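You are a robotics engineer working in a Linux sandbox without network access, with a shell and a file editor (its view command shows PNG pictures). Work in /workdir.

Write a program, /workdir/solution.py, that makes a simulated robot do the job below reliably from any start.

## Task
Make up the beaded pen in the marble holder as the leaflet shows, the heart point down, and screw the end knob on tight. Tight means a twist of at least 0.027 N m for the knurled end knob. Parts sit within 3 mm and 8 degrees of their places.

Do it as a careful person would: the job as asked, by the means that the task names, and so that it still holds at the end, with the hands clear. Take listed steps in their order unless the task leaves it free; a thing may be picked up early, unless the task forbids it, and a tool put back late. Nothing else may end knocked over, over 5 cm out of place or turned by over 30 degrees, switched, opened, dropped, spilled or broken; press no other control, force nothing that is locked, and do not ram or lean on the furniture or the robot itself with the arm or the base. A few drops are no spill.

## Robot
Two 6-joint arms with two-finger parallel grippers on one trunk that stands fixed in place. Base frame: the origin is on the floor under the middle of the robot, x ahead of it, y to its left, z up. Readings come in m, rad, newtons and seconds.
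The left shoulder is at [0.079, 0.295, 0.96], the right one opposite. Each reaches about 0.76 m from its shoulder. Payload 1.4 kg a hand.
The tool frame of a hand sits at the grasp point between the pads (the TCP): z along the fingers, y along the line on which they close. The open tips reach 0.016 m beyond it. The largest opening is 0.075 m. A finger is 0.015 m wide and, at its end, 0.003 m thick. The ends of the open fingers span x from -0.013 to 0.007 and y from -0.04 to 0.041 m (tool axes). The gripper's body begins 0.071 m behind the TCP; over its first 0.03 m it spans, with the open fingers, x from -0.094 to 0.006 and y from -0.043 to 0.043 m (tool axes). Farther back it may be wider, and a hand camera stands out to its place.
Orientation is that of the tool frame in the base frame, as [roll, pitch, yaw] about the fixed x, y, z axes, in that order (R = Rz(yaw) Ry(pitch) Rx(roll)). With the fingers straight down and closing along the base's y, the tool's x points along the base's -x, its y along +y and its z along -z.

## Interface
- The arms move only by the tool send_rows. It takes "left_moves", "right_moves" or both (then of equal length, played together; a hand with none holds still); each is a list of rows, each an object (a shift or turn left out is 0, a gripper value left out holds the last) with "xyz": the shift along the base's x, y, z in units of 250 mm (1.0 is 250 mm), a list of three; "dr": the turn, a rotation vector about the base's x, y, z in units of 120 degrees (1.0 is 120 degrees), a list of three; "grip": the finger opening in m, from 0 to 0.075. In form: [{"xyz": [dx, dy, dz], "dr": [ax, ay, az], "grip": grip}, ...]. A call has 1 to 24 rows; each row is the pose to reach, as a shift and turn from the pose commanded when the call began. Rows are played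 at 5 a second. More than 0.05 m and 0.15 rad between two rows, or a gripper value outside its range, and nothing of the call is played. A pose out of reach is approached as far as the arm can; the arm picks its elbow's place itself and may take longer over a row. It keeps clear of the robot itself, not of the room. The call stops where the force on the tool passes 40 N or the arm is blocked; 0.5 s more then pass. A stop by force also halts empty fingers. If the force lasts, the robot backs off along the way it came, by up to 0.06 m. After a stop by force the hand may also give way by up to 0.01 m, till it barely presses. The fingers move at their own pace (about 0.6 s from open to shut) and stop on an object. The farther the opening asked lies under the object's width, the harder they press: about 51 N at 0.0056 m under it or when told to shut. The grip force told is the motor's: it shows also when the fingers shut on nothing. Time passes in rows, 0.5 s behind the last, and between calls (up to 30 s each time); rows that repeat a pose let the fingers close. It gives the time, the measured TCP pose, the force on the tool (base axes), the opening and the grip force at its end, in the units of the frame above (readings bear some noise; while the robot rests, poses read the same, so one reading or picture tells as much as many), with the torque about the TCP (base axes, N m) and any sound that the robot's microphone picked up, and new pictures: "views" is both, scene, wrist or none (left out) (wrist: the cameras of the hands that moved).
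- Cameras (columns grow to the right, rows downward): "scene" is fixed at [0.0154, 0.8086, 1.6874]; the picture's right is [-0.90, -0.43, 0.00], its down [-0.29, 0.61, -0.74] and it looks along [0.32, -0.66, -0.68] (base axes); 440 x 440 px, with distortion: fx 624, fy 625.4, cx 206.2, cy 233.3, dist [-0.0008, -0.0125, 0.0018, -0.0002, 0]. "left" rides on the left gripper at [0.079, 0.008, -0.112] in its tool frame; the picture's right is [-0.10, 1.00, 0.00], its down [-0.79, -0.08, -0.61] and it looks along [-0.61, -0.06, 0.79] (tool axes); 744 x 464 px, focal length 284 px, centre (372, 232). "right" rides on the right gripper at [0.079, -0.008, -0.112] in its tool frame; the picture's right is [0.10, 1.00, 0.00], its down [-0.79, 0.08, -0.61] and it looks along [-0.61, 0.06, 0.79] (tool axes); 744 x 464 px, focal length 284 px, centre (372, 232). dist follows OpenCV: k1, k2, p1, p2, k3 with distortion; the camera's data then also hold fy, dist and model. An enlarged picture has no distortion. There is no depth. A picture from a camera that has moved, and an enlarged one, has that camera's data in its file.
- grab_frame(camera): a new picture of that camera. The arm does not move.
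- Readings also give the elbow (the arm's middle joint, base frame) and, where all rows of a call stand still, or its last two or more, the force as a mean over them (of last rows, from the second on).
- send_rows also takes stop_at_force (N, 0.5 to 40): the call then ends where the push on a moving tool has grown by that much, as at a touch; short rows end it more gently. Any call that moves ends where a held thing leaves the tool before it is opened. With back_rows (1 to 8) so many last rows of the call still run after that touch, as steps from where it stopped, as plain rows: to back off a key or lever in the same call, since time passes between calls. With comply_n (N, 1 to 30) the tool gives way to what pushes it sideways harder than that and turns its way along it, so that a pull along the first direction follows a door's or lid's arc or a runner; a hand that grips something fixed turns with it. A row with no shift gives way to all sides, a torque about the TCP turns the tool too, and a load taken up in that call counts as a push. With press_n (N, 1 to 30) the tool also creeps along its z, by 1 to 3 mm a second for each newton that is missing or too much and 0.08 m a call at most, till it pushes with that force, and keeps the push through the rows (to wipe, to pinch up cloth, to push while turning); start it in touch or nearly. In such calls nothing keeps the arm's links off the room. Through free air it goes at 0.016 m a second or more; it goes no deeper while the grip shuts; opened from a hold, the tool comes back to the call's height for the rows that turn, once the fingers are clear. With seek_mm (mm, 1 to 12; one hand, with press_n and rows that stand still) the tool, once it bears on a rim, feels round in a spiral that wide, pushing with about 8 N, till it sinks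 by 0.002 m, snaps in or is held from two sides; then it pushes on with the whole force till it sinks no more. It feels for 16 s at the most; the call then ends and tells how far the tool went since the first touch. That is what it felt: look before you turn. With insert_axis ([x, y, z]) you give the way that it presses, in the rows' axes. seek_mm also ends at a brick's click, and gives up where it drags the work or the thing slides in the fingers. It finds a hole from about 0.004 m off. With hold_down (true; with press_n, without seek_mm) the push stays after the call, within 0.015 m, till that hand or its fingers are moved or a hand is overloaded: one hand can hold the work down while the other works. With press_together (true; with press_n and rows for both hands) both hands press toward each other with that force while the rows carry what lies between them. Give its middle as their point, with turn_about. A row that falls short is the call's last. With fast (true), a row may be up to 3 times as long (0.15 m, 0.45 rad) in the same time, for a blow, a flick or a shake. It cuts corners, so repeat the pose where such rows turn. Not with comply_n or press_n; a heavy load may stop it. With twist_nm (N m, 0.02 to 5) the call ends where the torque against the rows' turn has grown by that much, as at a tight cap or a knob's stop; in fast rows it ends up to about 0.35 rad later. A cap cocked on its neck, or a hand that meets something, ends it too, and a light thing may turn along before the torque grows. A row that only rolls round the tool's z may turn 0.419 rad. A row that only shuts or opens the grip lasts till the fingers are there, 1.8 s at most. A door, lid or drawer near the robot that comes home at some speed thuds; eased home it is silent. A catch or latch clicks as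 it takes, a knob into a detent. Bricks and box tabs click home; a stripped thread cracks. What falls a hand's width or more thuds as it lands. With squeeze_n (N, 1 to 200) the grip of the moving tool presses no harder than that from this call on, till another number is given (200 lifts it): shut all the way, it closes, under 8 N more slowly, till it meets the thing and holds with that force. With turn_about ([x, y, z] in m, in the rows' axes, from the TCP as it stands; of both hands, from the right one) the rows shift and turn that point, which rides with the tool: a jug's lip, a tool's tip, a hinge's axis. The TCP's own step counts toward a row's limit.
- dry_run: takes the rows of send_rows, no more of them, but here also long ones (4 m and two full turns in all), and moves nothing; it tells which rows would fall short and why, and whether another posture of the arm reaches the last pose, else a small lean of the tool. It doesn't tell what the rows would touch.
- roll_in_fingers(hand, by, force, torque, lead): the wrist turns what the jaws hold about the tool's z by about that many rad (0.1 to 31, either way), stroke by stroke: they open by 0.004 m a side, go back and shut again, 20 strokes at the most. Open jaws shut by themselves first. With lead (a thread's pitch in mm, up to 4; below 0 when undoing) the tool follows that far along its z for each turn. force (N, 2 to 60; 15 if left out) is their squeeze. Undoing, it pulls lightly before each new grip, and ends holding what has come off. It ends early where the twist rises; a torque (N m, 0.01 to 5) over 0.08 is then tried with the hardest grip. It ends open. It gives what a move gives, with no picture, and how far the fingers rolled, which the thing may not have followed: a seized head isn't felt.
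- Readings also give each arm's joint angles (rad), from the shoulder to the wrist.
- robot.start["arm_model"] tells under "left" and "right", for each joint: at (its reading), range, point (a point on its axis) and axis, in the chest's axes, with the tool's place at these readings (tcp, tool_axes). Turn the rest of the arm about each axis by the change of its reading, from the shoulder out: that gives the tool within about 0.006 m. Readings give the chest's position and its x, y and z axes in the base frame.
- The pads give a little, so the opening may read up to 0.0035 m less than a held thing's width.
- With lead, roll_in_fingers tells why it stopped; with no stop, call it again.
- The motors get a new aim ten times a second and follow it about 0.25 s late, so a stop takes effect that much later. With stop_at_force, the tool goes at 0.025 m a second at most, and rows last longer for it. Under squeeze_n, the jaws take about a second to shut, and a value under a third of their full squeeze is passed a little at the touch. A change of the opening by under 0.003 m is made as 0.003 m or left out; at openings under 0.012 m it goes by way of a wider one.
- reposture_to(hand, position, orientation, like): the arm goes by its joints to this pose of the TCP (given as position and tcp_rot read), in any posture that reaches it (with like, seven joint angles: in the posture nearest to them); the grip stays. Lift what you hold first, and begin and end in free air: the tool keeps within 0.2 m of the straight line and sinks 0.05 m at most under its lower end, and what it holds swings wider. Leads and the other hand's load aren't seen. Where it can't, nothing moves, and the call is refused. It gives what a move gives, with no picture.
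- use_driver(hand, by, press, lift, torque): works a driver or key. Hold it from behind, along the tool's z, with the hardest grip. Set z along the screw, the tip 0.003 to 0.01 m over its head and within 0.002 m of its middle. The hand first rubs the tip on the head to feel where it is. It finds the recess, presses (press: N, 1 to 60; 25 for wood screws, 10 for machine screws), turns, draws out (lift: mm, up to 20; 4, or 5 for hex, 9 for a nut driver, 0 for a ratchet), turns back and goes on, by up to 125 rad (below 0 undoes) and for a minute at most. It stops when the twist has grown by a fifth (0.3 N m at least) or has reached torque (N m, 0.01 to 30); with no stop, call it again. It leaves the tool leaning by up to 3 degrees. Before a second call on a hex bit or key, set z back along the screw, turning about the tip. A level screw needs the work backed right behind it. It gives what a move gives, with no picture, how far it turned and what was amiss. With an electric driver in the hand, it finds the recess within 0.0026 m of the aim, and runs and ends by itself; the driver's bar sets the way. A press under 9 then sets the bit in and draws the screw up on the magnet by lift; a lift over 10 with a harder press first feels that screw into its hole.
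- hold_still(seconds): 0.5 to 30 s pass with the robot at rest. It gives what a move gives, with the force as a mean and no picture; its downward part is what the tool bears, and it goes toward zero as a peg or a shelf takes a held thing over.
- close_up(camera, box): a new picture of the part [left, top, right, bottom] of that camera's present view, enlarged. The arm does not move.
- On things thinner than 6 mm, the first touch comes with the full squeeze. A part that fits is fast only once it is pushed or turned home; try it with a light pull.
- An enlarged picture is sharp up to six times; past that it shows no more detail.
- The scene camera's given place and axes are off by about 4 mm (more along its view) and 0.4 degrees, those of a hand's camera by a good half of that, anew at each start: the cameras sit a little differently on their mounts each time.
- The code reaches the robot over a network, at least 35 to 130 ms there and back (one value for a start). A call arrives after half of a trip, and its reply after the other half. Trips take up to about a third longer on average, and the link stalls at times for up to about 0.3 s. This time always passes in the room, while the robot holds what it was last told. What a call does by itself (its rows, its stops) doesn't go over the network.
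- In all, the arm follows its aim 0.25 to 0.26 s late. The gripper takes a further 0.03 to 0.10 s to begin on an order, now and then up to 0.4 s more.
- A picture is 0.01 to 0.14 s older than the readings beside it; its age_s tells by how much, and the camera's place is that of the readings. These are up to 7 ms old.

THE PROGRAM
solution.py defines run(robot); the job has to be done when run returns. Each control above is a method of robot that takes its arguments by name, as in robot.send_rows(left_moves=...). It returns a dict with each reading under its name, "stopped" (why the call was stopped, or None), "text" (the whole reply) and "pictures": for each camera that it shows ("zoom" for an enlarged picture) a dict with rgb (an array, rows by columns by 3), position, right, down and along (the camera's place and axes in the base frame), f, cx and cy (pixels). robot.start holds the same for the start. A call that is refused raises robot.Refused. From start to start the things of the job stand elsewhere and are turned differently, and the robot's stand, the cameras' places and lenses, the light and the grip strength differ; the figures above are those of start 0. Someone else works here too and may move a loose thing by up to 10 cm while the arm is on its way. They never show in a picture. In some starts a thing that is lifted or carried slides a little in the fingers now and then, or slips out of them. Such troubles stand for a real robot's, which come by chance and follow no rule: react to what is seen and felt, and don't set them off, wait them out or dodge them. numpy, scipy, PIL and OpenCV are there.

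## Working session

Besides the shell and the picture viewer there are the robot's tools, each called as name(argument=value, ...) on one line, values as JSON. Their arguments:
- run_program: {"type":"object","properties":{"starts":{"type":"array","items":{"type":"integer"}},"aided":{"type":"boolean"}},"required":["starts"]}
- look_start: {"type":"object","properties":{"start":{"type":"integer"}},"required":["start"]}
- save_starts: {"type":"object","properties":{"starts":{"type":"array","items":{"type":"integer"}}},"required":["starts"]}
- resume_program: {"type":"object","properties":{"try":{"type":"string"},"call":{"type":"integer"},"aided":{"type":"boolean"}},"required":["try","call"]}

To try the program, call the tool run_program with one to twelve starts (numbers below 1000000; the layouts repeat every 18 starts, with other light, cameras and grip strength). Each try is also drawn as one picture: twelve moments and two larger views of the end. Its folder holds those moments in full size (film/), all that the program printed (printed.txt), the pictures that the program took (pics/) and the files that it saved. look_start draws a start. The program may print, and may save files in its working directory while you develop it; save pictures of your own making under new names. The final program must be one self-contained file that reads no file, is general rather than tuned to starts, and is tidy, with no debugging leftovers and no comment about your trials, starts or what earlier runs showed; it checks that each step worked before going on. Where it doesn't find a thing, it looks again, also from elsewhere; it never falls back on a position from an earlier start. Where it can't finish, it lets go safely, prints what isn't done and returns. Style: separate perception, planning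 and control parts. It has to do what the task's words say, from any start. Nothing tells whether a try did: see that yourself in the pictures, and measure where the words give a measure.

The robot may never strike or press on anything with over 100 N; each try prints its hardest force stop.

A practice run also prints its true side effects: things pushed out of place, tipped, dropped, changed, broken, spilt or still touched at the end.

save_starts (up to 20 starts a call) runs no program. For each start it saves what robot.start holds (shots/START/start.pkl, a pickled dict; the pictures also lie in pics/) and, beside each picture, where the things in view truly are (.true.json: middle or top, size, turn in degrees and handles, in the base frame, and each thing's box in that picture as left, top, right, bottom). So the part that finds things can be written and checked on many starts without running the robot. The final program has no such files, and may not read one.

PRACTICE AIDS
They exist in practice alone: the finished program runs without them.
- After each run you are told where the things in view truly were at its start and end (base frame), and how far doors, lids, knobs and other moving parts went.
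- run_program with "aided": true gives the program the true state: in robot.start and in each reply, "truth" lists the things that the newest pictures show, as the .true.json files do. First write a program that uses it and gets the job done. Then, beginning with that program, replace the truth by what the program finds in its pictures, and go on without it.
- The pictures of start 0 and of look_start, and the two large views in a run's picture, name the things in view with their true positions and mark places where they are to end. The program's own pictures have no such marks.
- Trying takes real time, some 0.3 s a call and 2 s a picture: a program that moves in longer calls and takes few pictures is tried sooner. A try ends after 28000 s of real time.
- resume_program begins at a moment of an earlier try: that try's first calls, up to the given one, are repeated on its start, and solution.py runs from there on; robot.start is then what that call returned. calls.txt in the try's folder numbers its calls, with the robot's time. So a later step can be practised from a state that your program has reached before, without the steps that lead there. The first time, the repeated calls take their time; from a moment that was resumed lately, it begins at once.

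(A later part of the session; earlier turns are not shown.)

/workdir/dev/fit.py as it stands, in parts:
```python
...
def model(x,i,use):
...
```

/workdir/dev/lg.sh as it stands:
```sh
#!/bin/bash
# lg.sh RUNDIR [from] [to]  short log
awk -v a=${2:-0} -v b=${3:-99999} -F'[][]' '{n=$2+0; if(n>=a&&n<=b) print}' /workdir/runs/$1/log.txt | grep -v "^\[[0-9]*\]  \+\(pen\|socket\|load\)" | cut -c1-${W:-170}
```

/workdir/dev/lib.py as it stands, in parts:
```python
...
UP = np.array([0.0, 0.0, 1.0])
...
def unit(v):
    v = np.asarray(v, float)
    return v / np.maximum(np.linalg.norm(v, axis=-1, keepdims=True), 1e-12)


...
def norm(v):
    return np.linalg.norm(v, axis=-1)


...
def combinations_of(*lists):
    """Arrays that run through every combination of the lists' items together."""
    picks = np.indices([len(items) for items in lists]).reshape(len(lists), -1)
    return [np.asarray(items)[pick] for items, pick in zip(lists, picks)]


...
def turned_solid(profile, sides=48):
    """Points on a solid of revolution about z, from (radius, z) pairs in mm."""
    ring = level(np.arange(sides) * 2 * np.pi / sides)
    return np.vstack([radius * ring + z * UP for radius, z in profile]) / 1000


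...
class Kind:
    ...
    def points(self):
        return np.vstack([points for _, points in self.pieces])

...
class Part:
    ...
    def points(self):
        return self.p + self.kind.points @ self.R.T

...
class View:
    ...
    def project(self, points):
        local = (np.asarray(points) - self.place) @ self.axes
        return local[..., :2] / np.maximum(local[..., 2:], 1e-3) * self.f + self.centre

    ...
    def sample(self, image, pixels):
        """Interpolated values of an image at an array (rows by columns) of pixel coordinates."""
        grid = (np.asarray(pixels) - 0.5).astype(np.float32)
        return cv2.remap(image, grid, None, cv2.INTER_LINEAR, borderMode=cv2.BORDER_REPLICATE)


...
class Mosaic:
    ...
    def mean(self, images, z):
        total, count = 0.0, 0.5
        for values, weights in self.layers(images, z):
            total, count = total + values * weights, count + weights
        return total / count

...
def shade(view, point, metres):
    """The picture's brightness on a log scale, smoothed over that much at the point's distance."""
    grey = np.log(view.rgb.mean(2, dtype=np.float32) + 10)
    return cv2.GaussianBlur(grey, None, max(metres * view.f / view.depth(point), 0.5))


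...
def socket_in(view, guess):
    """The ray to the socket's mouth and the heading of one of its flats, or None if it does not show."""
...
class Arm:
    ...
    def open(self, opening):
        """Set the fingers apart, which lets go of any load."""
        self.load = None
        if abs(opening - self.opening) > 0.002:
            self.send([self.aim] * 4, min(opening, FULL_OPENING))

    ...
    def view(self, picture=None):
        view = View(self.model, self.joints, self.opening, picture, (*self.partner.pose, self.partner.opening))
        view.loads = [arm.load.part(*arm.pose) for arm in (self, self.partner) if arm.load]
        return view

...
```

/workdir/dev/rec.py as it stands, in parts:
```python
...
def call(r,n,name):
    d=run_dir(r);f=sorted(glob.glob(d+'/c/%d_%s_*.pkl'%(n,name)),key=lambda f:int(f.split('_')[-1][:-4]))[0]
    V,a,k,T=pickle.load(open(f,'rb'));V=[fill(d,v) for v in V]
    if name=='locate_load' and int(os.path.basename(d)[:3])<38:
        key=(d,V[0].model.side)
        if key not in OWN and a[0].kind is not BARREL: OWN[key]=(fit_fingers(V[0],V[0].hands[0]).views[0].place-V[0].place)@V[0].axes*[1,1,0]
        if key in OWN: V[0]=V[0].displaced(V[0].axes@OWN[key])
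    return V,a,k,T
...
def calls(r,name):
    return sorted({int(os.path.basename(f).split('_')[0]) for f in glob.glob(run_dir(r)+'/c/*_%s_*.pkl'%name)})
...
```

View /workdir/a.png

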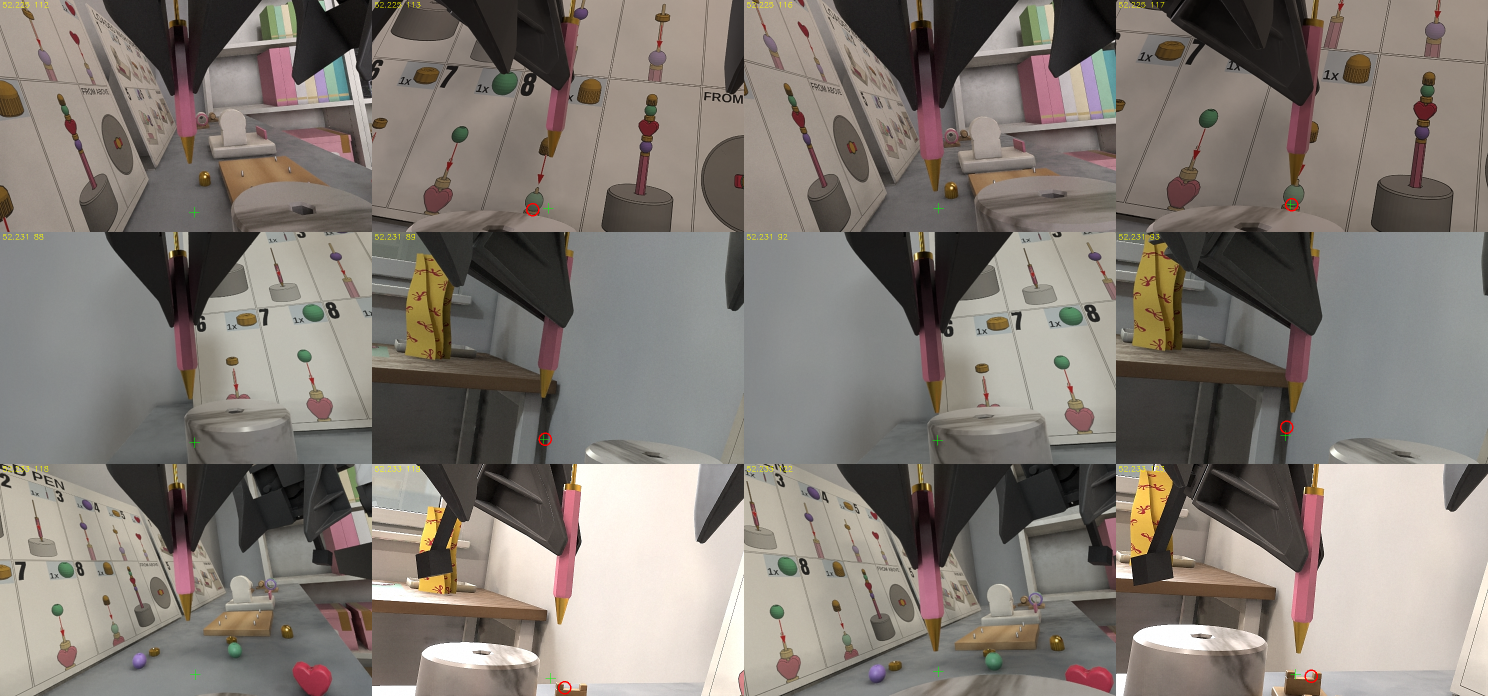

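```bash
cd /workdir && export OMP_NUM_THREADS=1 && nproc && cat > dev/so2.py <<'EOF'
from rec import *
import lib, multiprocessing as mp
def dark(view,guess):
    def shifts_within(wide, high, step):
        aside, upward = combinations_of(*(np.arange(-reach, reach + 1e-6, step) for reach in (wide, high)))
        offsets = np.outer(aside, across) + np.outer(upward, np.cross(toward, across))
        return (view.project(guess + offsets) - view.project(guess))[:, None]
    def values(points, shifts):
        return view.sample(image, view.project(guess + points.reshape(-1, 3)) + shifts)
    toward = unit(view.place - guess)
    across = unit(np.cross(UP, toward))
    image, shifts = shade(view, guess, 0.0002), shifts_within(0.012, 0.003 + 0.011 * toward[2], 0.0005)
    disc, ring = turned_solid([(1.5, -1.5), (3.5, -1.5)], 12), turned_solid([(9, 0), (11, 0)], 12)
    darkness = np.percentile(values(ring, shifts), 35, axis=1) - values(disc, shifts).mean(1)
    return darkness.max(),np.degrees(np.arcsin(toward[2]))
def work(d):
    r='%d.%s'%(int(os.path.basename(d)[:3]),d.split('start')[-1]);out=[];last=-99
    for n in calls(r,'locate_socket'):
        try: V,a,k,T=call(r,n,'locate_socket')
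        except Exception as e: continue
        if V[0].model is V[1].model or V[0].model.side==V[1].model.side: continue
        g=a[0]
        h=T.get('marble pen holder');off=norm(np.array(h[0]['centre'][:2])-g[:2]) if h else np.nan
        f=[socket_in(v,g) for v in V];dk=[dark(v,g) for v in V]
        gap=np.nan
        if all(x is not None for x in f):
            c=unit(np.cross(f[0][0],f[1][0]));gap=abs((V[0].place-V[1].place)@c)
        tip=V[0].loads[0].foot-g[2] if V[0].loads else np.nan
        out.append((r,n,off*1000,dk[0][0],dk[0][1],dk[1][0],dk[1][1],gap*1000,tip*1000))
    return out
if __name__=='__main__':
    ds=[d for d in sorted(glob.glob('/workdir/runs/0[3-5]*_start*')) if os.path.exists(d+'/c') and int(os.path.basename(d)[:3])>=36]
    with mp.Pool(8) as p: R=sum(p.map(work,ds),[])
    pickle.dump(R,open('/workdir/cache/so2.pkl','wb'))
    print(len(ds),len(R))
    for x in R:
        if x[2]>25 or x[3]<0.55 or x[5]<0.55 or x[7]>3: print('%s %d off %.0f own %.2f el %.0f watcher %.2f el %.0f gap %.1f tip %.0f'%x)
EOF
cd dev && PYTHONPATH=.:$PYTHONPATH python3 so2.py 2>&1 | tail -120
```

```text
1
87 244
38.42 87 off 9 own 0.54 el 13 watcher 0.65 el 13 gap 0.0 tip 10
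38.42 91 off 10 own 0.49 el 13 watcher 0.64 el 13 gap 0.1 tip 9
40.43 89 off 13 own 0.39 el 10 watcher 0.79 el 25 gap nan tip 10
40.45 84 off 6 own 0.35 el 26 watcher 1.01 el 20 gap nan tip 32
40.45 87 off 5 own 0.27 el 17 watcher 1.05 el 20 gap nan tip 9
40.47 80 off 6 own 0.42 el 19 watcher 1.05 el 39 gap 0.4 tip 10
40.48 78 off 2 own 0.39 el 14 watcher 1.32 el 34 gap nan tip 10
40.48 82 off 2 own 0.38 el 14 watcher 1.24 el 33 gap nan tip 11
40.48 86 off 5 own 0.12 el 14 watcher 0.45 el 32 gap nan tip 12
40.48 154 off 1 own 0.53 el 21 watcher 1.30 el 34 gap 1.2 tip 29
40.48 158 off 1 own 0.41 el 13 watcher 1.29 el 34 gap nan tip 9
40.48 162 off 4 own 0.49 el 14 watcher 1.24 el 32 gap 1.5 tip 11
40.48 165 off 6 own 0.24 el 14 watcher 0.51 el 32 gap nan tip 10
40.50 85 off 9 own 0.39 el 24 watcher 0.72 el 13 gap nan tip 26
40.50 89 off 9 own 0.36 el 20 watcher 0.71 el 13 gap nan tip 11
40.52 96 off 1 own 0.47 el 15 watcher 1.71 el 23 gap 1.3 tip 11
41.60 88 off 8 own 0.49 el 14 watcher 0.66 el 15 gap 0.4 tip 9
41.61 93 off 14 own 0.27 el 9 watcher 0.98 el 33 gap nan tip 11
41.63 140 off 8 own 0.39 el 25 watcher 1.26 el 29 gap nan tip 29
41.63 143 off 6 own 0.35 el 18 watcher 1.17 el 30 gap nan tip 11
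41.66 80 off 2 own 0.44 el 23 watcher 1.39 el 34 gap 0.5 tip 33
41.66 84 off 2 own 0.28 el 14 watcher 1.31 el 34 gap nan tip 9
42.65 80 off 6 own 0.49 el 26 watcher 1.39 el 29 gap 0.5 tip 29
42.65 84 off 7 own 0.33 el 19 watcher 1.24 el 30 gap nan tip 9
42.69 86 off 2 own 0.34 el 13 watcher 0.89 el 19 gap nan tip 10
42.70 91 off 54 own 0.46 el 23 watcher 0.76 el 23 gap 5.7 tip 30
42.70 95 off 46 own 0.63 el 15 watcher 0.77 el 22 gap 8.6 tip 9
42.73 88 off 4 own 0.48 el 15 watcher 1.47 el 29 gap 1.0 tip 11
42.79 91 off 15 own 0.35 el 11 watcher 1.00 el 33 gap nan tip 11
42.81 86 off 62 own 0.52 el 24 watcher 0.23 el 20 gap nan tip 25
42.81 90 off 62 own 0.29 el 24 watcher 0.16 el 26 gap nan tip 24
42.81 94 off 62 own 0.39 el 24 watcher 0.12 el 33 gap nan tip 24
42.81 97 off 62 own 0.48 el 24 watcher 0.16 el 25 gap nan tip 25
42.81 100 off 62 own 0.48 el 24 watcher 0.66 el 16 gap 1.7 tip 25
42.84 84 off 4 own 0.41 el 13 watcher 1.35 el 34 gap nan tip 9
44.78 87 off 9 own 0.51 el 21 watcher 0.84 el 16 gap 0.0 tip 28
44.78 90 off 8 own 0.43 el 14 watcher 0.82 el 16 gap 0.3 tip 11
44.86 82 off 9 own 0.32 el 27 watcher 1.24 el 34 gap nan tip 31
44.86 86 off 9 own 0.24 el 20 watcher 1.17 el 34 gap nan tip 10
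44.88 98 off 2 own 0.50 el 19 watcher 1.08 el 12 gap 0.0 tip 10
44.97 91 off 13 own 0.34 el 11 watcher 1.11 el 33 gap nan tip 11
47.114 90 off 9 own 0.48 el 15 watcher 0.85 el 16 gap 1.0 tip 11
47.114 93 off 9 own 0.50 el 15 watcher 0.86 el 16 gap 0.7 tip 10
47.115 92 off 12 own 0.28 el 9 watcher 0.95 el 33 gap nan tip 9
47.117 113 off 5 own 0.47 el 19 watcher 1.08 el 20 gap 0.8 tip 11
48.110 133 off 10 own 0.52 el 18 watcher 1.03 el 18 gap 1.5 tip 18
48.110 137 off 6 own 0.41 el 13 watcher 1.08 el 18 gap nan tip 9
48.110 141 off 6 own 0.39 el 13 watcher 1.08 el 18 gap nan tip 9
48.120 79 off 2 own 0.49 el 20 watcher 1.24 el 34 gap 0.1 tip 28
48.120 82 off 1 own 0.35 el 14 watcher 1.22 el 34 gap nan tip 10
48.122 81 off 9 own 0.42 el 26 watcher 1.38 el 35 gap 0.3 tip 27
48.122 85 off 10 own 0.18 el 21 watcher 1.31 el 35 gap nan tip 9
48.123 79 off 3 own 0.52 el 22 watcher 1.05 el 15 gap 1.2 tip 29
48.123 83 off 4 own 0.40 el 15 watcher 1.01 el 15 gap nan tip 9
50.212 81 off 9 own 0.29 el 27 watcher 1.26 el 34 gap nan tip 32
50.212 85 off 9 own 0.26 el 19 watcher 1.19 el 34 gap nan tip 9
50.213 81 off 2 own 0.54 el 14 watcher 0.89 el 19 gap 0.9 tip 9
50.214 95 off 0 own 0.55 el 15 watcher 0.65 el 11 gap 0.1 tip 11
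50.214 99 off 1 own 0.49 el 15 watcher 0.73 el 11 gap 0.1 tip 10
50.214 103 off 1 own 0.49 el 15 watcher 0.72 el 11 gap 0.6 tip 10
50.217 87 off 4 own 0.46 el 14 watcher 1.49 el 29 gap 0.3 tip 9
50.230 83 off 9 own 0.27 el 25 watcher 1.34 el 34 gap nan tip 29
50.230 87 off 10 own 0.21 el 19 watcher 1.28 el 34 gap nan tip 9
50.232 93 off 2 own 0.31 el 18 watcher 1.00 el 11 gap nan tip 9
50.235 87 off 5 own 0.44 el 14 watcher 1.54 el 29 gap 0.1 tip 9
52.208 77 off 74 own 0.01 el 26 watcher 0.08 el 24 gap nan tip 28
52.208 80 off 74 own 0.01 el 26 watcher 0.04 el 24 gap nan tip 29
52.208 83 off 74 own 0.01 el 26 watcher 0.26 el 12 gap nan tip 30
52.208 86 off 74 own 0.01 el 26 watcher 0.01 el 21 gap nan tip 29
52.208 89 off 74 own 0.01 el 26 watcher 0.79 el 15 gap nan tip 29
52.208 92 off 81 own 0.04 el 19 watcher 0.89 el 15 gap nan tip 10
52.208 154 off 0 own 0.50 el 17 watcher 1.51 el 32 gap 1.1 tip 9
52.216 89 off 66 own 0.05 el 24 watcher 0.14 el 16 gap nan tip 34
52.216 92 off 66 own 0.05 el 24 watcher 0.02 el 16 gap nan tip 35
52.216 95 off 66 own 0.04 el 24 watcher 0.14 el 24 gap nan tip 35
52.216 98 off 66 own 0.05 el 24 watcher 0.02 el 12 gap nan tip 35
52.216 101 off 66 own 0.05 el 24 watcher 0.01 el 18 gap nan tip 35
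52.219 84 off 61 own 0.13 el 26 watcher 0.12 el 26 gap nan tip 25
52.219 87 off 61 own 0.13 el 26 watcher 0.02 el 29 gap nan tip 24
52.219 90 off 61 own 0.12 el 26 watcher 0.07 el 24 gap nan tip 24
52.219 93 off 61 own 0.12 el 26 watcher 0.07 el 29 gap nan tip 24
52.219 96 off 61 own 0.13 el 26 watcher 0.05 el 25 gap nan tip 24
52.219 159 off 3 own 0.49 el 19 watcher 0.98 el 14 gap 0.4 tip 9
52.221 85 off 80 own 0.29 el 19 watcher -0.00 el 9 gap nan tip 31
52.221 88 off 80 own 0.28 el 19 watcher 0.09 el 24 gap nan tip 32
52.221 91 off 80 own 0.28 el 19 watcher 0.42 el 10 gap nan tip 32
52.221 94 off 80 own 0.28 el 19 watcher 0.00 el 32 gap nan tip 32
52.221 97 off 80 own 0.28 el 19 watcher 0.27 el 31 gap nan tip 32
52.225 113 off 62 own 0.01 el 27 watcher 0.53 el 12 gap nan tip 29
52.225 117 off 60 own 0.41 el 19 watcher 0.42 el 12 gap nan tip 8
52.225 304 off 7 own 0.41 el 12 watcher 1.26 el 31 gap nan tip 10
52.227 82 off 57 own 0.33 el 22 watcher 0.14 el 14 gap nan tip 26
52.227 86 off 57 own 0.32 el 22 watcher 0.40 el 30 gap nan tip 27
52.227 90 off 57 own 0.37 el 22 watcher 0.01 el 29 gap nan tip 27
52.227 93 off 57 own 0.31 el 22 watcher 0.35 el 17 gap nan tip 27
52.227 97 off 57 own 0.28 el 22 watcher 0.00 el 38 gap nan tip 27
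52.231 80 off 63 own 0.23 el 20 watcher 0.02 el 11 gap nan tip 24
52.231 83 off 63 own 0.23 el 20 watcher 0.02 el 17 gap nan tip 23
52.231 86 off 63 own 0.23 el 20 watcher 0.13 el 15 gap nan tip 23
52.231 89 off 63 own 0.22 el 21 watcher 0.73 el 11 gap nan tip 24
52.231 93 off 61 own 0.21 el 15 watcher 0.73 el 11 gap nan tip 13
52.231 96 off 61 own 0.20 el 14 watcher 0.74 el 10 gap nan tip 10
52.231 235 off 2 own 0.34 el 9 watcher 0.86 el 32 gap nan tip 10
52.233 119 off 59 own 0.01 el 22 watcher 0.64 el 13 gap nan tip 30
52.233 123 off 66 own 0.14 el 15 watcher 0.73 el 14 gap nan tip 10
52.233 127 off 72 own 0.11 el 15 watcher 0.71 el 14 gap nan tip 10
```

```bash
cd /workdir && cat src/15_shapes.py src/30_fit.py; grep -n "INSERTION\|HOVER =" src/*.py | head
```

```text
# =============================================================================
# Shapes of the parts, the hand and the things around them
# =============================================================================


def turned_solid(profile, sides=48):
    """Points on a solid of revolution about z, from (radius, z) pairs in mm."""
    ring = level(np.arange(sides) * 2 * np.pi / sides)
    return np.vstack([radius * ring + z * UP for radius, z in profile]) / 1000


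def dome(radius, base, rise, angles):
    return [(radius * np.cos(a), base + rise * np.sin(a)) for a in np.radians(angles)]


def heart_lobe(sign):
    """One convex half of the heart, whose faces look along y."""
    rim = np.array([(0, -10), (4.5, -10), (9.3, -5.0), (12.3, -0.5), (13, 3.5), (12.3, 6.8), (9.8, 9.3),
                    (6.3, 10), (2.8, 8.9), (0, 6.3)])
    face = rim + (rim[:, :1] > 0) * unit((5, 1) - rim) * 1.0
    return np.array([(sign * x, side * y, z) for outline, y in ((rim, 4.3), (face, 5.5))
                     for x, z in outline for side in (1, -1)]) / 1000


def barrel_pieces(foot=-64, rod_foot=9):
    """The barrel's six-sided body, collar and rod; foot and rod_foot tell in mm where they begin to show."""
    body = turned_solid([(4.6 if foot == -64 else 5.77, foot), (5.77, foot + 2), (5.77, 5)], 6)[:, [1, 0, 2]]
    return (("pink", body), ("gold", turned_solid([(5.5, 5), (5.5, 9)], 24)),
            ("gold", turned_solid([(1.3, rod_foot), (1.3, 78.4), (0.7, 79)], 16)))


def all_round(width, height=0.0):
    return tuple((angle, width, height, 0.0) for angle in range(0, 360, 15))


@dataclass(frozen=True, eq=False)
class Kind:
    """A sort of part. Its frame has z along the bore, pointing up in the finished pen."""

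    name: str
    pieces: tuple           # convex pieces of its outline, as (colour, points)
    height: float
    squeeze: float          # N
    grips: tuple            # (hand's heading in degrees, width between the pads, height on the part, drawback)
    rests: tuple            # ways to lie, as (turn from upright, degrees of yaw after which it looks the same)
    tilts: tuple = tuple(range(-15, 80, 5))     # degrees by which a hand may lean against the bore and see the pen
    reversible: bool = False
    soft: bool = False

    @property
    def colour(self):
        return self.pieces[0][0]

    @property
    def points(self):
        return np.vstack([points for _, points in self.pieces])

    @property
    def is_ball(self):
        return self.pieces[0][1] is BALL


UPRIGHT, ON_SIDE = (0, 0, 0), (0, np.pi / 2, 0)
BALL = turned_solid(dome(8, 0, 8, np.linspace(-61, 61, 15)))
PURPLE = Kind("purple bead", (("purple", BALL),), 0.014, 3, all_round(0.016), ((UPRIGHT, 0),),
              reversible=True, soft=True)
GREEN = replace(PURPLE, name="green bead", pieces=(("green", BALL),))
SPACER = Kind("gold spacer", (("gold", turned_solid([(3.3, -4), (6.85, -2.3), (6.85, 2.3), (3.3, 4)])),),
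              0.008, 9, all_round(0.014), ((UPRIGHT, 0), (ON_SIDE, 180)), reversible=True)
HEART = Kind("heart bead", (("red", heart_lobe(1)), ("red", heart_lobe(-1))), 0.020, 3,
             ((0, 0.011, 0.0, 0.0), (180, 0.011, 0.0, 0.0), (90, 0.026, 0.0035, 0.6), (270, 0.026, 0.0035, 0.6)),
             ((UPRIGHT, 180), ((np.pi / 2, 0, 0), 360), ((0, 0.88, 0), 360), ((np.pi, 0, 0), 180)), soft=True)
KNOB = Kind("end knob", (("gold", turned_solid([(6.3, -8), (6.9, -7.4)] + dome(6.9, 1.5, 6.5, range(0, 90, 11)))),),
            0.016, 9, all_round(0.014, -0.003), ((UPRIGHT, 0), (ON_SIDE, 360)))
BARREL = Kind("pen barrel", barrel_pieces() + (("gold", turned_solid([(0.6, -79), (4.0, -64)], 24)),), 0.158, 25,
              tuple((angle, 0.010 if angle % 60 else 0.0115, -0.031, 0.0) for angle in range(0, 360, 30)),
              ((ON_SIDE, 360),), tilts=(60, 65, 70))
BEADS = (PURPLE, SPACER, HEART, SPACER, GREEN)      # from the collar up, as the leaflet shows them

PINK_MIDDLE, COLLAR_TOP, ROD_TOP = -0.0295, 0.009, 0.079     # in the barrel's frame
HOLDER_RADIUS, HOLDER_HEIGHT, SOCKET_DEPTH = 0.040, 0.044, 0.036
MOUTH_LEVEL, KNOB_SEAT = SOCKET_DEPTH - ROD_TOP, 0.083      # likewise, once the pen stands in the holder
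HOLDER = turned_solid([(42, 2), (42, -44)])         # about the socket's mouth, a little enlarged


def stack_top(count):
    """Height in the barrel's frame up to which so many beads fill the rod."""
    return COLLAR_TOP + sum(kind.height for kind in BEADS[:count])


def seat_of(kind, count):
    """Height in the barrel's frame at which a part's middle comes to rest over so many beads."""
    return KNOB_SEAT + 0.002 if kind is KNOB else stack_top(count) + kind.height / 2


def pen_pieces(count):
    """What shows of the pen in the holder with so many beads on. The heart spins freely, so it only hides things."""
    pieces = barrel_pieces(1000 * MOUTH_LEVEL, 1000 * stack_top(count))
    for k, kind in enumerate(BEADS[:count]):
        colour, points = (None, turned_solid([(6, -10), (13, 0), (13, 10)], 16)) if kind is HEART else kind.pieces[0]
        pieces += ((colour, points + (stack_top(k) + kind.height / 2) * UP),)
    return pieces


PAD_DEPTHS = (0.010, 0.011, 0.012, 0.013, 0.0138, 0.0145, 0.0152)      # along the tool's z, where the pads may hold


def hand_pieces(opening):
    """The fingers and the body of a hand, as convex point sets in its tool frame."""
    def slab(stations):
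        return np.array([(x, y, z) for z, back, front, inner, outer in stations
                         for x in (back, front) for y in (inner, outer)]) / 1000

    stations = [(17, -5, 7, 0, 3), (-3, -23, 7, 0, 7), (-33, -50, 7, 0, 22), (-52, -94, 7, 0, 28)]
    finger = [slab(pair) for pair in zip(stations, stations[1:])]
    fingers = [(piece + [0, opening / 2, 0]) * [1, side, 1] for side in (1, -1) for piece in finger]
    rail = slab([(-56, -94, 7, -46, 46), (-88, -94, 7, -46, 46)])
    motor = turned_solid([(31, -88), (31, -200)], 8) + [-0.044, 0, 0]
    return fingers + [rail, motor]


def finger_ends(opening):
    """The outline of the two fingers' ends in the tool frame."""
    stations = [(16.3, -4.8, 4.8, 2.0), (15.1, -7.1, 6, 2.2), (-25, -43, 6, 10.3)]
    finger = np.array([(x, y + 0.3 + 500 * opening, z) for z, back, front, thickness in stations
                       for x in (back, front) for y in (0, thickness)]) / 1000
    return tuple(("dark", finger * [1, side, 1]) for side in (1, -1))


def fingertips(opening):
    return np.array([(x, side * (opening / 2 + 0.003), 0.017) for x in (-0.005, 0.007) for side in (1, -1)])
# =============================================================================
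# Perception: fitting a part's outline
# =============================================================================

CHROMAS = {"purple": (0.20, -0.38), "green": (-0.36, 0.22), "red": (1.0, -0.22), "pink": (0.45, -0.15),
           "wood": (0.25, 0.40)}


def chroma(rgb):
    """Log ratios red to green and green to blue, which shading leaves alone."""
    logs = np.log(np.asarray(rgb, np.float32) + 10)
    return logs[..., :2] - logs[..., 1:]


def likeness(view, colour):
    """For each pixel, from 0 to 1, how much it has the colour."""
    if colour == "dark" and colour not in view.cache:
        view.cache[colour] = np.clip(np.log(160 / (view.rgb.max(2).astype(np.float32) + 1)), 0, 1.2)
    if colour not in view.cache:
        warm, yellow = np.moveaxis(chroma(view.rgb) - view.model.white, -1, 0)
        if colour == "gold":
            value = (yellow - 0.33 - 1.5 * np.maximum(np.abs(warm - 0.22) - 0.15, 0)) / 0.35
        else:
            x, y = np.array(CHROMAS[colour]) / np.sum(np.square(CHROMAS[colour]))
            along, across = x * warm + y * yellow, np.abs(x * yellow - y * warm)
            value = (along - 1.2 * np.maximum(across - 0.15, 0) - 0.2) / 0.5
            if colour == "pink":
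                value = np.minimum(value, (2.0 - along) / 0.4)
        value = np.clip(value, 0, 1).astype(np.float32)
        view.cache[colour] = with_glints(view, value) if colour == "gold" else value
    return view.cache[colour]


def with_glints(view, metal):
    """The likeness of a metal, with the narrow white glints on it filled in."""
    def disc(angle):
        return cv2.getStructuringElement(cv2.MORPH_ELLIPSE, (int(angle * view.f) | 1,) * 2)

    glints = cv2.morphologyEx((view.rgb[..., :2].min(2) > 235).astype(np.uint8), cv2.MORPH_TOPHAT, disc(0.016))
    beside = cv2.dilate((metal > 0.6).astype(np.uint8), disc(0.026))
    return cv2.morphologyEx(np.maximum(metal, glints & beside), cv2.MORPH_CLOSE, disc(0.006))


def hidden(view, points, solids):
    """Whether one of the convex solids, given by their face planes, lies between the camera and each point."""
    covered = np.zeros(len(points), bool)
    for planes in solids:
        start = planes[:, :3] @ view.place + planes[:, 3]
        rate = (points - view.place) @ planes[:, :3].T
        crossing = -start / np.where(np.abs(rate) < 1e-9, 1e-9, rate)
        enters = np.where(rate < 0, crossing, 0).max(1)
        leaves = np.where(rate >= 0, crossing, 1).min(1)
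        covered |= np.maximum(enters, 0) < np.minimum(leaves, 1)
    return covered


def hand_solids(view):
    """Face planes of the hands as they stood when the picture was taken."""
    if "hands" not in view.cache:
        view.cache["hands"] = [ConvexHull(p + piece @ R.T).equations - [0, 0, 0, 0.0004]
                               for p, R, opening in view.hands for piece in hand_pieces(opening)]
    return view.cache["hands"]


def outline(view, pieces, p, R):
    """Samples along the visible outline of each piece: colour, points, pixels and outward normals.

    A piece without a colour only hides others.
    """
    placed = [p + points @ R.T for _, points in pieces]
    distances = [norm(points.mean(0) - view.place) for points in placed]
    rims = []
    for points in placed:
        pixels = view.project(points)
        order = cv2.convexHull(pixels.astype(np.float32), returnPoints=False).ravel()
        sides = np.roll(pixels[order], -1, 0) - pixels[order]
        rims.append((points[order], pixels[order], sides, unit(sides[:, ::-1] * [1, -1])))
    samples = []
    for k, ((colour, _), (corners, pixels, sides, normals)) in enumerate(zip(pieces, rims)):
        if colour is None:
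            continue
        ends = np.r_[0, np.cumsum(norm(sides))]
        count = int(np.clip(ends[-1] / 4, 24, 500))
        at = (np.arange(count) + 0.5) / count * ends[-1]
        side = np.clip(np.searchsorted(ends, at) - 1, 0, len(sides) - 1)
        share = ((at - ends[side]) / np.maximum(np.diff(ends)[side], 1e-9))[:, None]
        points = corners[side] + share * (np.roll(corners, -1, 0) - corners)[side]
        seen = view.project(points)
        keep = view.inside(seen, 3) & (view.depth(points) > 0.03)
        for other, (_, other_pixels, _, other_normals) in enumerate(rims):
            if other != k and (pieces[other][0] == colour or distances[other] < distances[k]):
                keep &= (seen @ other_normals.T - np.sum(other_pixels * other_normals, 1)).max(1) > 1.0
        if colour != "dark":
            keep[keep] = ~hidden(view, points[keep], hand_solids(view))
        if keep.any():
            samples.append((colour, points[keep], seen[keep], normals[side][keep]))
    return samples


def bulk_in_sight(view, part):
    """How well the visible outline of a held part fixes it sideways, even if it sits a little deeper in the fingers."""
    deeper = part.p - 0.002 * view.other_hand[1][:, 2]
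    sideways = unit(view.project(deeper + 0.001 * np.cross(view.place - deeper, UP)) - view.project(deeper))
    samples = outline(view, part.kind.pieces, deeper, part.R)
    facing = np.concatenate([[0.0]] + [normals @ sideways for *_, normals in samples])
    return norm(facing) + 0.5 * min(norm(facing.clip(0)), norm(facing.clip(None, 0))) + 0.1 * min(len(facing), 24)


def find_steps(view, image, pixels, normals, reach, window):
    """Along each normal: how far off the image falls most clearly, and by how much. Lengths are in pixels."""
    step = max(0.5, min(reach, window) / 6)
    half, span = int(np.ceil(reach / step)), max(2, int(round(window / step)))
    offsets = (np.arange(-half - span, half + span) + 0.5) * step
    values = view.sample(image, pixels[:, None] + offsets[:, None] * normals[:, None])
    sums = np.hstack([np.zeros((len(values), 1)), np.cumsum(values, 1)])
    falls = (2 * sums[:, span:-span] - sums[:, :-2 * span] - sums[:, 2 * span:]) / span
    places = np.arange(-half, half + 1) * step
    best = np.clip(np.argmax(falls * (1 - 0.4 * (places / places[-1]) ** 2), 1), 1, 2 * half - 1)
    before, peak, after = (falls[np.arange(len(falls)), best + k] for k in (-1, 0, 1))
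    between = np.clip(0.5 * (after - before) / np.maximum(2 * peak - before - after, 1e-3), -1, 1)
    return places[best] + between * step, peak


def best_displacement(view, pieces, p, R, reach):
    """The camera's displacement, within about reach, at which the outline finds most of its colour edge."""
    scale = view.f / max(view.depth(p), 0.05)
    steps = np.arange(-reach, reach + 1e-6, 0.0005) * scale
    shifts = np.stack(np.meshgrid(steps, steps), -1).reshape(-1, 1, 2)
    scores, count = np.zeros(len(shifts)), 0
    for colour, _, pixels, normals in outline(view, pieces, p, R):
        image = cv2.GaussianBlur(likeness(view, colour), None, 0.0003 * scale)
        every = max(1, len(pixels) // 40)
        inner, outer = (view.sample(image, shifts + (pixels + side * 0.0006 * scale * normals)[::every])
                        for side in (-1, 1))
        scores += every * np.clip(inner - 2 * outer, -0.2, 0.5).sum(1)
        count += len(pixels)
    shift = shifts[np.argmax(scores - 0.04 * count * (norm(shifts[:, 0]) / steps[-1]) ** 2), 0]
    return p - view.place - norm(p - view.place) * view.ray(view.project(p) + shift)


def spill(view, pieces, p, R):
    """The share of the outline beyond which the part's colour goes on."""
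    beyond = [view.sample(likeness(view, colour),
                          (pixels + 0.0015 * view.f / view.depth(points)[:, None] * normals)[None])[0] > 0.5
              for colour, points, pixels, normals in outline(view, pieces, p, R)]
    return float(np.mean(np.concatenate(beyond))) if beyond else 0.0


@dataclass
class Fit:
    p: np.ndarray
    R: np.ndarray
    support: float          # share of the visible outline that the pictures bear out
    supports: list          # the same for each picture
    views: list             # the pictures, displaced so that they agree


def information(axes, spread):
    """Information matrix of a vector that is known to these spreads along the given axes."""
    return axes @ np.diag(np.broadcast_to(spread, 3) ** -2.0) @ axes.T


def spread_about(axes, shift, turn):
    """Information matrix of a pose that is known to these shifts and turns along the given axes."""
    return block_diag(information(axes, shift), information(axes, turn))


def fit_outline(pieces, views, p, R, prior, reach=0.006, slack=0.001, anchor=None):
    """Move a guessed pose till the part's outline lies on its colour edges in all the pictures.

    prior is the guess's information matrix. Each camera may be out of place by about slack, and by more along its
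    line of sight to the anchor. Blur and shading may make the part look a little fatter or leaner in each picture.
    """
    guess_p, guess_R, swell = p, R, 0.0002
    flaws = np.array([(*best_displacement(view, pieces, p, R, reach), 0.0) for view in views])
    for view, spread in zip(views, np.broadcast_to(slack, len(views))):
        camera = (information(np.eye(3), spread) if anchor is None
                  else information(frame_around(anchor - view.place), [spread, spread, 0.004]))
        prior = block_diag(prior, camera, swell ** -2)
    for search in (0.002, 0.002, 0.0016, 0.0012, 0.001, 0.0008, 0.0008):
        normal, pull = prior.copy(), -prior @ np.r_[p - guess_p, rotvec(R @ guess_R.T), flaws.ravel()]
        agreeing, seen = np.zeros(len(views)), np.zeros(len(views))
        for k, view in enumerate(views):
            scale, moved = view.f / max(view.depth(p), 0.05), view.displaced(flaws[k, :3])
            for colour, points, _, normals in outline(view, pieces, p, R):
                pixels = moved.project(points) + flaws[k, 3] * scale * normals
                misses, falls = find_steps(view, likeness(view, colour), pixels, normals,
                                           max(search * scale, 2.5), max(0.0008 * scale, 1.5))
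                local = (points - moved.place) @ view.axes
                along = np.column_stack([normals, -np.sum(normals * local[:, :2], 1) / local[:, 2]])
                along = along @ view.axes.T * view.f / local[:, 2:]
                slopes = np.zeros((len(points), len(pull)))
                slopes[:, :6] = np.hstack([along, np.cross(points - p, along)])
                slopes[:, 6 + 4 * k:9 + 4 * k], slopes[:, 9 + 4 * k] = -along, scale
                tolerance = max(0.3 * search * scale, 1.0)
                weights = np.clip((falls - 0.15) / 0.4, 0, 1) / (1 + (misses / tolerance) ** 2) ** 2
                weights /= 5 * max(0.00015 * scale, 0.8) ** 2
                normal += (slopes.T * weights) @ slopes
                pull += slopes.T @ (weights * misses)
                agreeing[k] += np.sum((falls > 0.25) & (np.abs(misses) < max(0.0005 * scale, 1.3)))
                seen[k] += len(points)
        change = np.linalg.solve(normal, pull)
        p, R, flaws = p + change[:3], rot(change[3:6]) @ R, flaws + change[6:].reshape(-1, 4)
        flaws[:, 3] = np.clip(flaws[:, 3], -2 * swell, 2 * swell)
    supports = agreeing / np.maximum(seen, 12)
    support = float(np.average(supports, weights=np.minimum(seen, 30) + 1e-6))
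    return Fit(p, R, support, list(supports), [view.displaced(flaw[:3]) for view, flaw in zip(views, flaws)])
src/45_grasp.py:6:HOVER = 0.010           # between a part and the pen or the holder while it is lined up
src/45_grasp.py:7:FIRST_HOVER = 0.03      # likewise, before it is known how the part sits in the fingers
src/45_grasp.py:8:INSERTION = 0.026       # of the barrel into the socket before it is let go
src/45_grasp.py:122:        return scene.holder, INSERTION
src/60_job.py:302:            worker.move(*self.pose_over(worker, spin(twist) @ turn, -INSERTION), step=0.004,
src/60_job.py:305:            if along < 0.005 - INSERTION:
```

```bash
cd /workdir && cat src/50_control.py; for s in 219 221 208; do echo == $s; W=190 dev/lg.sh 052_start$s | grep -B4 -A2 "out of reach" | cut -c1-330 | head -12; done; grep -h "out of reach" runs/052_*/log.txt runs/051_*/printed.txt | cut -c1-600
```

```text
# =============================================================================
# Control
# =============================================================================

ROW_SHIFT, ROW_TURN, ROWS_PER_CALL = 0.25, np.radians(120), 24
LEAST_GRIP = 0.8        # N; with less, there is nothing between the fingers


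class JointLag:
    """Running estimate of how far each joint trails its aim: a droop, and friction against the motion."""

    def __init__(self):
        self.state = np.column_stack([np.zeros(6), np.array([3.0, 10.0, 8.0, 4.5, 5.5, 6.0]) * 1e-3])
        self.doubt = np.array([np.diag([0.005, 0.3 * friction]) ** 2 for friction in self.friction])

    @property
    def droop(self):
        return self.state[:, 0]

    @property
    def friction(self):
        return self.state[:, 1]

    def learn(self, directions, lags, travel):
        """One Kalman step from a move through free air."""
        self.doubt += np.diag([0.0007 + 0.012 * min(travel, 0.6), 0.0002 + 0.003 * min(travel, 0.6)]) ** 2
        for j in np.flatnonzero(directions):
            slope, most = np.array([1.0, directions[j]]), max(0.015, 2 * np.sqrt(self.doubt[j, 0, 0]))
            gain = self.doubt[j] @ slope / (slope @ self.doubt[j] @ slope + 0.001 ** 2)
            self.state[j] += gain * np.clip(lags[j] - slope @ self.state[j], -most, most)
            self.doubt[j] -= np.outer(gain, slope @ self.doubt[j])
        self.state[:] = np.clip(self.state, [-0.07, 0.001], [0.07, 0.025])

    def forget(self):
        """After a stop the robot takes a new aim, which is only roughly where the arm is read to be."""
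        self.doubt[:, 0, 0] = 0.015 ** 2


class Arm:
    """Moves one arm to true poses, making up for the friction and the play in its joints."""

    PLAY = np.array([2.5, 0.5, 0.0, 0.5, 1.8, 0.7]) * 1e-3      # rad by which a link trails its motor

    def __init__(self, robot, side):
        self.robot, self.side = robot, side
        self.model = ArmModel(robot.start, side)
        self.planner = Planner(self.model)
        self.joints = self.model.chain.rest.copy()
        self.read(robot.start)
        self.aim = self.motors.copy()
        self.lag = JointLag()
        self.partner = self.load = None

    def read(self, reply):
        """Take in the readings; the tool's pose refines the coarsely given joint angles."""
        q = np.array(reply[self.side + "_joint angles"])[MOVING_JOINTS]
        p, R, jacobian = self.model.chain.jacobian(q)
        turned = Rotation.from_euler("xyz", reply[self.side + "_tcp_rot"]).as_matrix()
        slopes = np.vstack([np.eye(6), 6 * jacobian[:3], jacobian[3:]])
        misses = np.r_[np.zeros(6), 6 * (reply[self.side + "_position"] - p), rotvec(turned @ R.T)]
        self.motors = q + np.linalg.lstsq(slopes, misses, rcond=None)[0]
        self.joints = np.clip(self.joints, self.motors - self.PLAY, self.motors + self.PLAY)
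        self.opening, self.grip_force = reply[self.side + "_grip_width"], reply[self.side + "_gripper_force"]

    @property
    def pose(self):
        return self.model.pose(self.joints)

    def rows_for(self, aims):
        """Rows that lead the commanded pose through the joint aims."""
        from_p, from_R = self.model.chain.pose(self.aim)
        return [{"xyz": ((p - from_p) / ROW_SHIFT).tolist(), "dr": (rotvec(R @ from_R.T) / ROW_TURN).tolist()}
                for p, R in zip(*self.model.chain.pose(aims))]

    def subdivided(self, aims):
        """The aims, with more in between where a row would be too long."""
        path = np.vstack([self.aim, aims])
        p, R = self.model.chain.pose(path)
        counts = np.maximum(norm(np.diff(p, axis=0)) / 0.043, norm(rotvec(R[1:] @ np.swapaxes(R[:-1], 1, 2))) / 0.135)
        return np.vstack([np.linspace(a, b, 2 + int(count))[1:] for a, b, count in zip(path, path[1:], counts)])

    def send(self, aims, grip=None, **options):
        """Play joint aims, one a row, and a finger opening. Tells whether the given twist ended the move."""
        aims = self.subdivided(aims)
        while len(aims):
            batch, aims = aims[:ROWS_PER_CALL], aims[ROWS_PER_CALL:]
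            rows = self.rows_for(batch)
            if grip is not None:
                rows[0]["grip"] = float(grip)
            reply = self.robot.send_rows(**{self.side + "_moves": rows}, **options)
            self.read(reply)
            self.partner.read(reply)
            fell_short = "out of reach" in reply["text"]
            self.aim, stopped = batch[-1], reply["stopped"] or "out of reach" * fell_short
            if stopped:
                self.aim = self.motors + fell_short * self.lag.droop
                self.lag.forget()
            self.feel_load()
            if "torque grew" in stopped:
                return True
            if "left the tool" in stopped and self.load:        # it has only shifted between the pads
                rest = np.vstack([batch[1 + norm(batch - self.aim).argmin():], aims])
                aims = self.subdivided(rest) if len(rest) else rest
            elif stopped:
                raise Setback(f"the {self.side} arm did not get through: {stopped}")
        return False

    def feel_load(self):
        if self.load and (self.opening < 0.5 * self.load.width or self.grip_force < LEAST_GRIP):
            kind, self.load = self.load.kind, None
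            raise Setback(f"the {kind.name} has slipped out of the fingers")
        if self.load:
            self.load.felt_as(self.opening)

    def follow(self, path, free=True, **options):
        """Run through joint vectors, leading each joint by its friction, and come to rest gently and without strain.

        A move through free air also teaches how much the arm droops here.
        """
        lead, aims, at = np.zeros(6), [self.aim], self.joints
        for q in path:
            moving = np.abs(q - at) > 0.0008
            lead, at = np.where(moving, np.sign(q - at), lead), np.where(moving, q, at)
            aims.append(np.where(lead, q + self.lag.droop + lead * (self.lag.friction + self.PLAY), self.aim))
        last, before = aims[-1], self.motors
        creep = last - np.outer(0.6 ** np.arange(6), np.clip(last - aims[-2], -0.012, 0.012)) * 0.6
        twisted = self.send([*aims[1:-1], *creep, last, last - 0.7 * lead * self.lag.friction], **options)
        if free:
            self.lag.learn(lead, last - self.motors, np.abs(self.motors - before).max())
        return twisted

    def slopes(self, point, joints=None):
        """How each joint shifts a point that rides with the tool."""
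        _, _, points, axes = self.model.forward(self.joints if joints is None else joints)
        return np.cross(axes, point - points)

    def raised(self, joints, by):
        """The posture with the tool higher by that much, through the shoulder alone."""
        return joints + np.eye(6)[SHOULDER] * by / self.slopes(self.model.pose(joints)[0], joints)[SHOULDER, 2]

    def landing(self, point, target):
        """By how much a point of the tool would miss the target if the shoulder sank, and a wrist that mends it."""
        slopes, joints = self.slopes(point), self.joints.copy()
        miss = norm(point + slopes[SHOULDER] * (target - point)[2] / slopes[SHOULDER, 2] - target)
        joints[WRIST] += np.linalg.solve(slopes[WRIST + [SHOULDER]].T, target - point)[:2]
        return miss, joints

    def dip(self, by):
        """Lower the tool slowly by the shoulder alone, so that the other joints' friction plays no part."""
        self.follow(np.linspace(self.joints, self.raised(self.joints, -by), 2 + int(abs(by) / 0.002))[1:], free=False)

    def swing_to(self, target):
        """Run the joints straight to a posture, easing in and out."""
        p, R = self.model.pose(np.linspace(self.joints, target, 12))
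        length = norm(np.diff(p, axis=0)).max() * 11
        angle = norm(rotvec(R[1:] @ np.swapaxes(R[:-1], 1, 2))).max() * 11
        count = int(np.ceil(max(length / 0.035, angle / 0.11, 1e-3)))
        shares = np.r_[0.4, np.ones(count - 1), 0.45, 0.15] if count > 2 else np.ones(count)
        self.follow(self.joints + (np.cumsum(shares) / shares.sum())[:, None] * (target - self.joints))

    def move(self, p, R, step=0.02, pivot=(0, 0, 0), **options):
        """Carry the tool to a pose, with the pivot (a point in its frame) going straight."""
        at, turned = self.pose
        start, end, swing = at + turned @ pivot, p + R @ pivot, rotvec(R @ turned.T)
        count = int(np.ceil(max(norm(end - start) / step, norm(swing) / 0.1, 1e-3)))
        shares = np.arange(1, count + 1)[:, None] / count
        turns = rot(shares * swing) @ turned
        path, reached = self.model.joints_for(start + shares * (end - start) - turns @ pivot, turns, self.joints)
        if not reached.all():
            raise Setback(f"the {self.side} arm cannot reach there")
        return self.follow(path, **options)

    def settle(self, p, R, tolerance=0.0007, tries=4):
        """Go to a pose through free air, and correct what it is missed by."""
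        for _ in range(tries):
            at, turned = self.pose
            if norm(at - p) < tolerance and norm(rotvec(turned @ R.T)) < 0.015:
                break
            self.move(p, R)

    def shift(self, by, **options):
        p, R = self.pose
        self.move(p + by, R, **options)

    def open(self, opening):
        """Set the fingers apart, which lets go of any load."""
        self.load = None
        if abs(opening - self.opening) > 0.002:
            self.send([self.aim] * 4, min(opening, FULL_OPENING))

    def shut(self, squeeze):
        """Close the fingers till they rest on something or on each other."""
        self.send([self.aim] * 7, 0.0, squeeze_n=squeeze)
        for _ in range(4):
            before = self.opening
            self.send([self.aim] * 2)
            if before - self.opening < 0.0004:
                break

    def pinch(self, opening):
        """Close the fingers to an opening in small steps, which is gentler on a soft part than shutting them."""
        for step in [*np.arange(opening, self.opening - 0.002, 0.0031)[::-1], opening, opening]:
            with contextlib.suppress(Setback):      # a part that bounces between the fingers is reported as lost
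                self.send([self.aim] * 2, step, squeeze_n=200)

    def view(self, picture=None):
        view = View(self.model, self.joints, self.opening, picture, (*self.partner.pose, self.partner.opening))
        view.loads = [arm.load.part(*arm.pose) for arm in (self, self.partner) if arm.load]
        return view

    def look(self):
        """A whole picture of the hand's camera."""
        return self.view(self.robot.grab_frame(camera=self.side)["pictures"][self.side])

    def zoom(self, points, margin=0.0):
        """An enlarged picture that takes in the given points, with a margin in metres around them."""
        whole = self.view()
        points = np.atleast_2d(points)
        pixels = whole.project(points)
        extent = np.ptp(pixels, axis=0) + 2 * margin * whole.f / max(whole.depth(points).min(), 0.05)
        size = whole.size * np.clip(np.max(extent / whole.size), 1 / 6, 1)
        corner = np.clip((pixels.min(0) + pixels.max(0) - size) / 2, 0, whole.size - size)
        box = np.round(np.r_[corner, corner + size]).astype(int).tolist()
        return self.view(self.robot.close_up(camera=self.side, box=box)["pictures"]["zoom"])
== 219
[90] SETBACK the holder's socket does not show
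[93] SETBACK the holder's socket does not show
[96] SETBACK the holder's socket does not show
[96] SETBACK the right camera has no view of the work: the holder's socket does not show
[110] SETBACK the right arm did not get through: out of reach
[144] scene table 735.0 holder [482. 100. 779.] pen False walls 1 blocks 12 [('pen', 628, 168, 757), ('pen', 442, -226, 757), ('pur', 566, -98, 742), ('gre', 360, 42, 747), ('hea', 568, 30, 
[149] ---- step 0 real 261s cpu 41s
== 221
[91] SETBACK the holder's socket does not show
[94] SETBACK the holder's socket does not show
[97] SETBACK the holder's socket does not show
[97] SETBACK the right camera has no view of the work: the holder's socket does not show
[116] SETBACK the right arm did not get through: out of reach
[148] scene table 731.0 holder [560. 132. 775.] pen False walls 1 blocks 12 [('pen', 686, 218, 753), ('pen', 228, -460, 738), ('pur', 454, 2, 743), ('pur', 492, -460, 753), ('gre', 636, 30, 
[153] ---- step 0 real 269s cpu 42s
== 208
[86] SETBACK the holder's socket does not show
[89]  => across, along [ 6.1 30.3]
[89]  watcher dist 322.5 elev 14.5 az diff 74.9 worker yaw 18.3
[92] SETBACK the holder is not where it stood
[103] SETBACK the right arm did not get through: out of reach
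[139] scene table 735.0 holder [320. 160. 779.] pen False walls 1 blocks 12 [('pen', 584, 116, 757), ('pen', 394, -282, 757), ('pur', 554, -90, 737), ('gre', 430, 96, 742), ('hea', 534, -26,
[144] ---- step 0 real 254s cpu 43s
[103] SETBACK the right arm did not get through: out of reach
[110] SETBACK the right arm did not get through: out of reach
[116] SETBACK the right arm did not get through: out of reach
Setback: the right arm did not get through: out of reach
```

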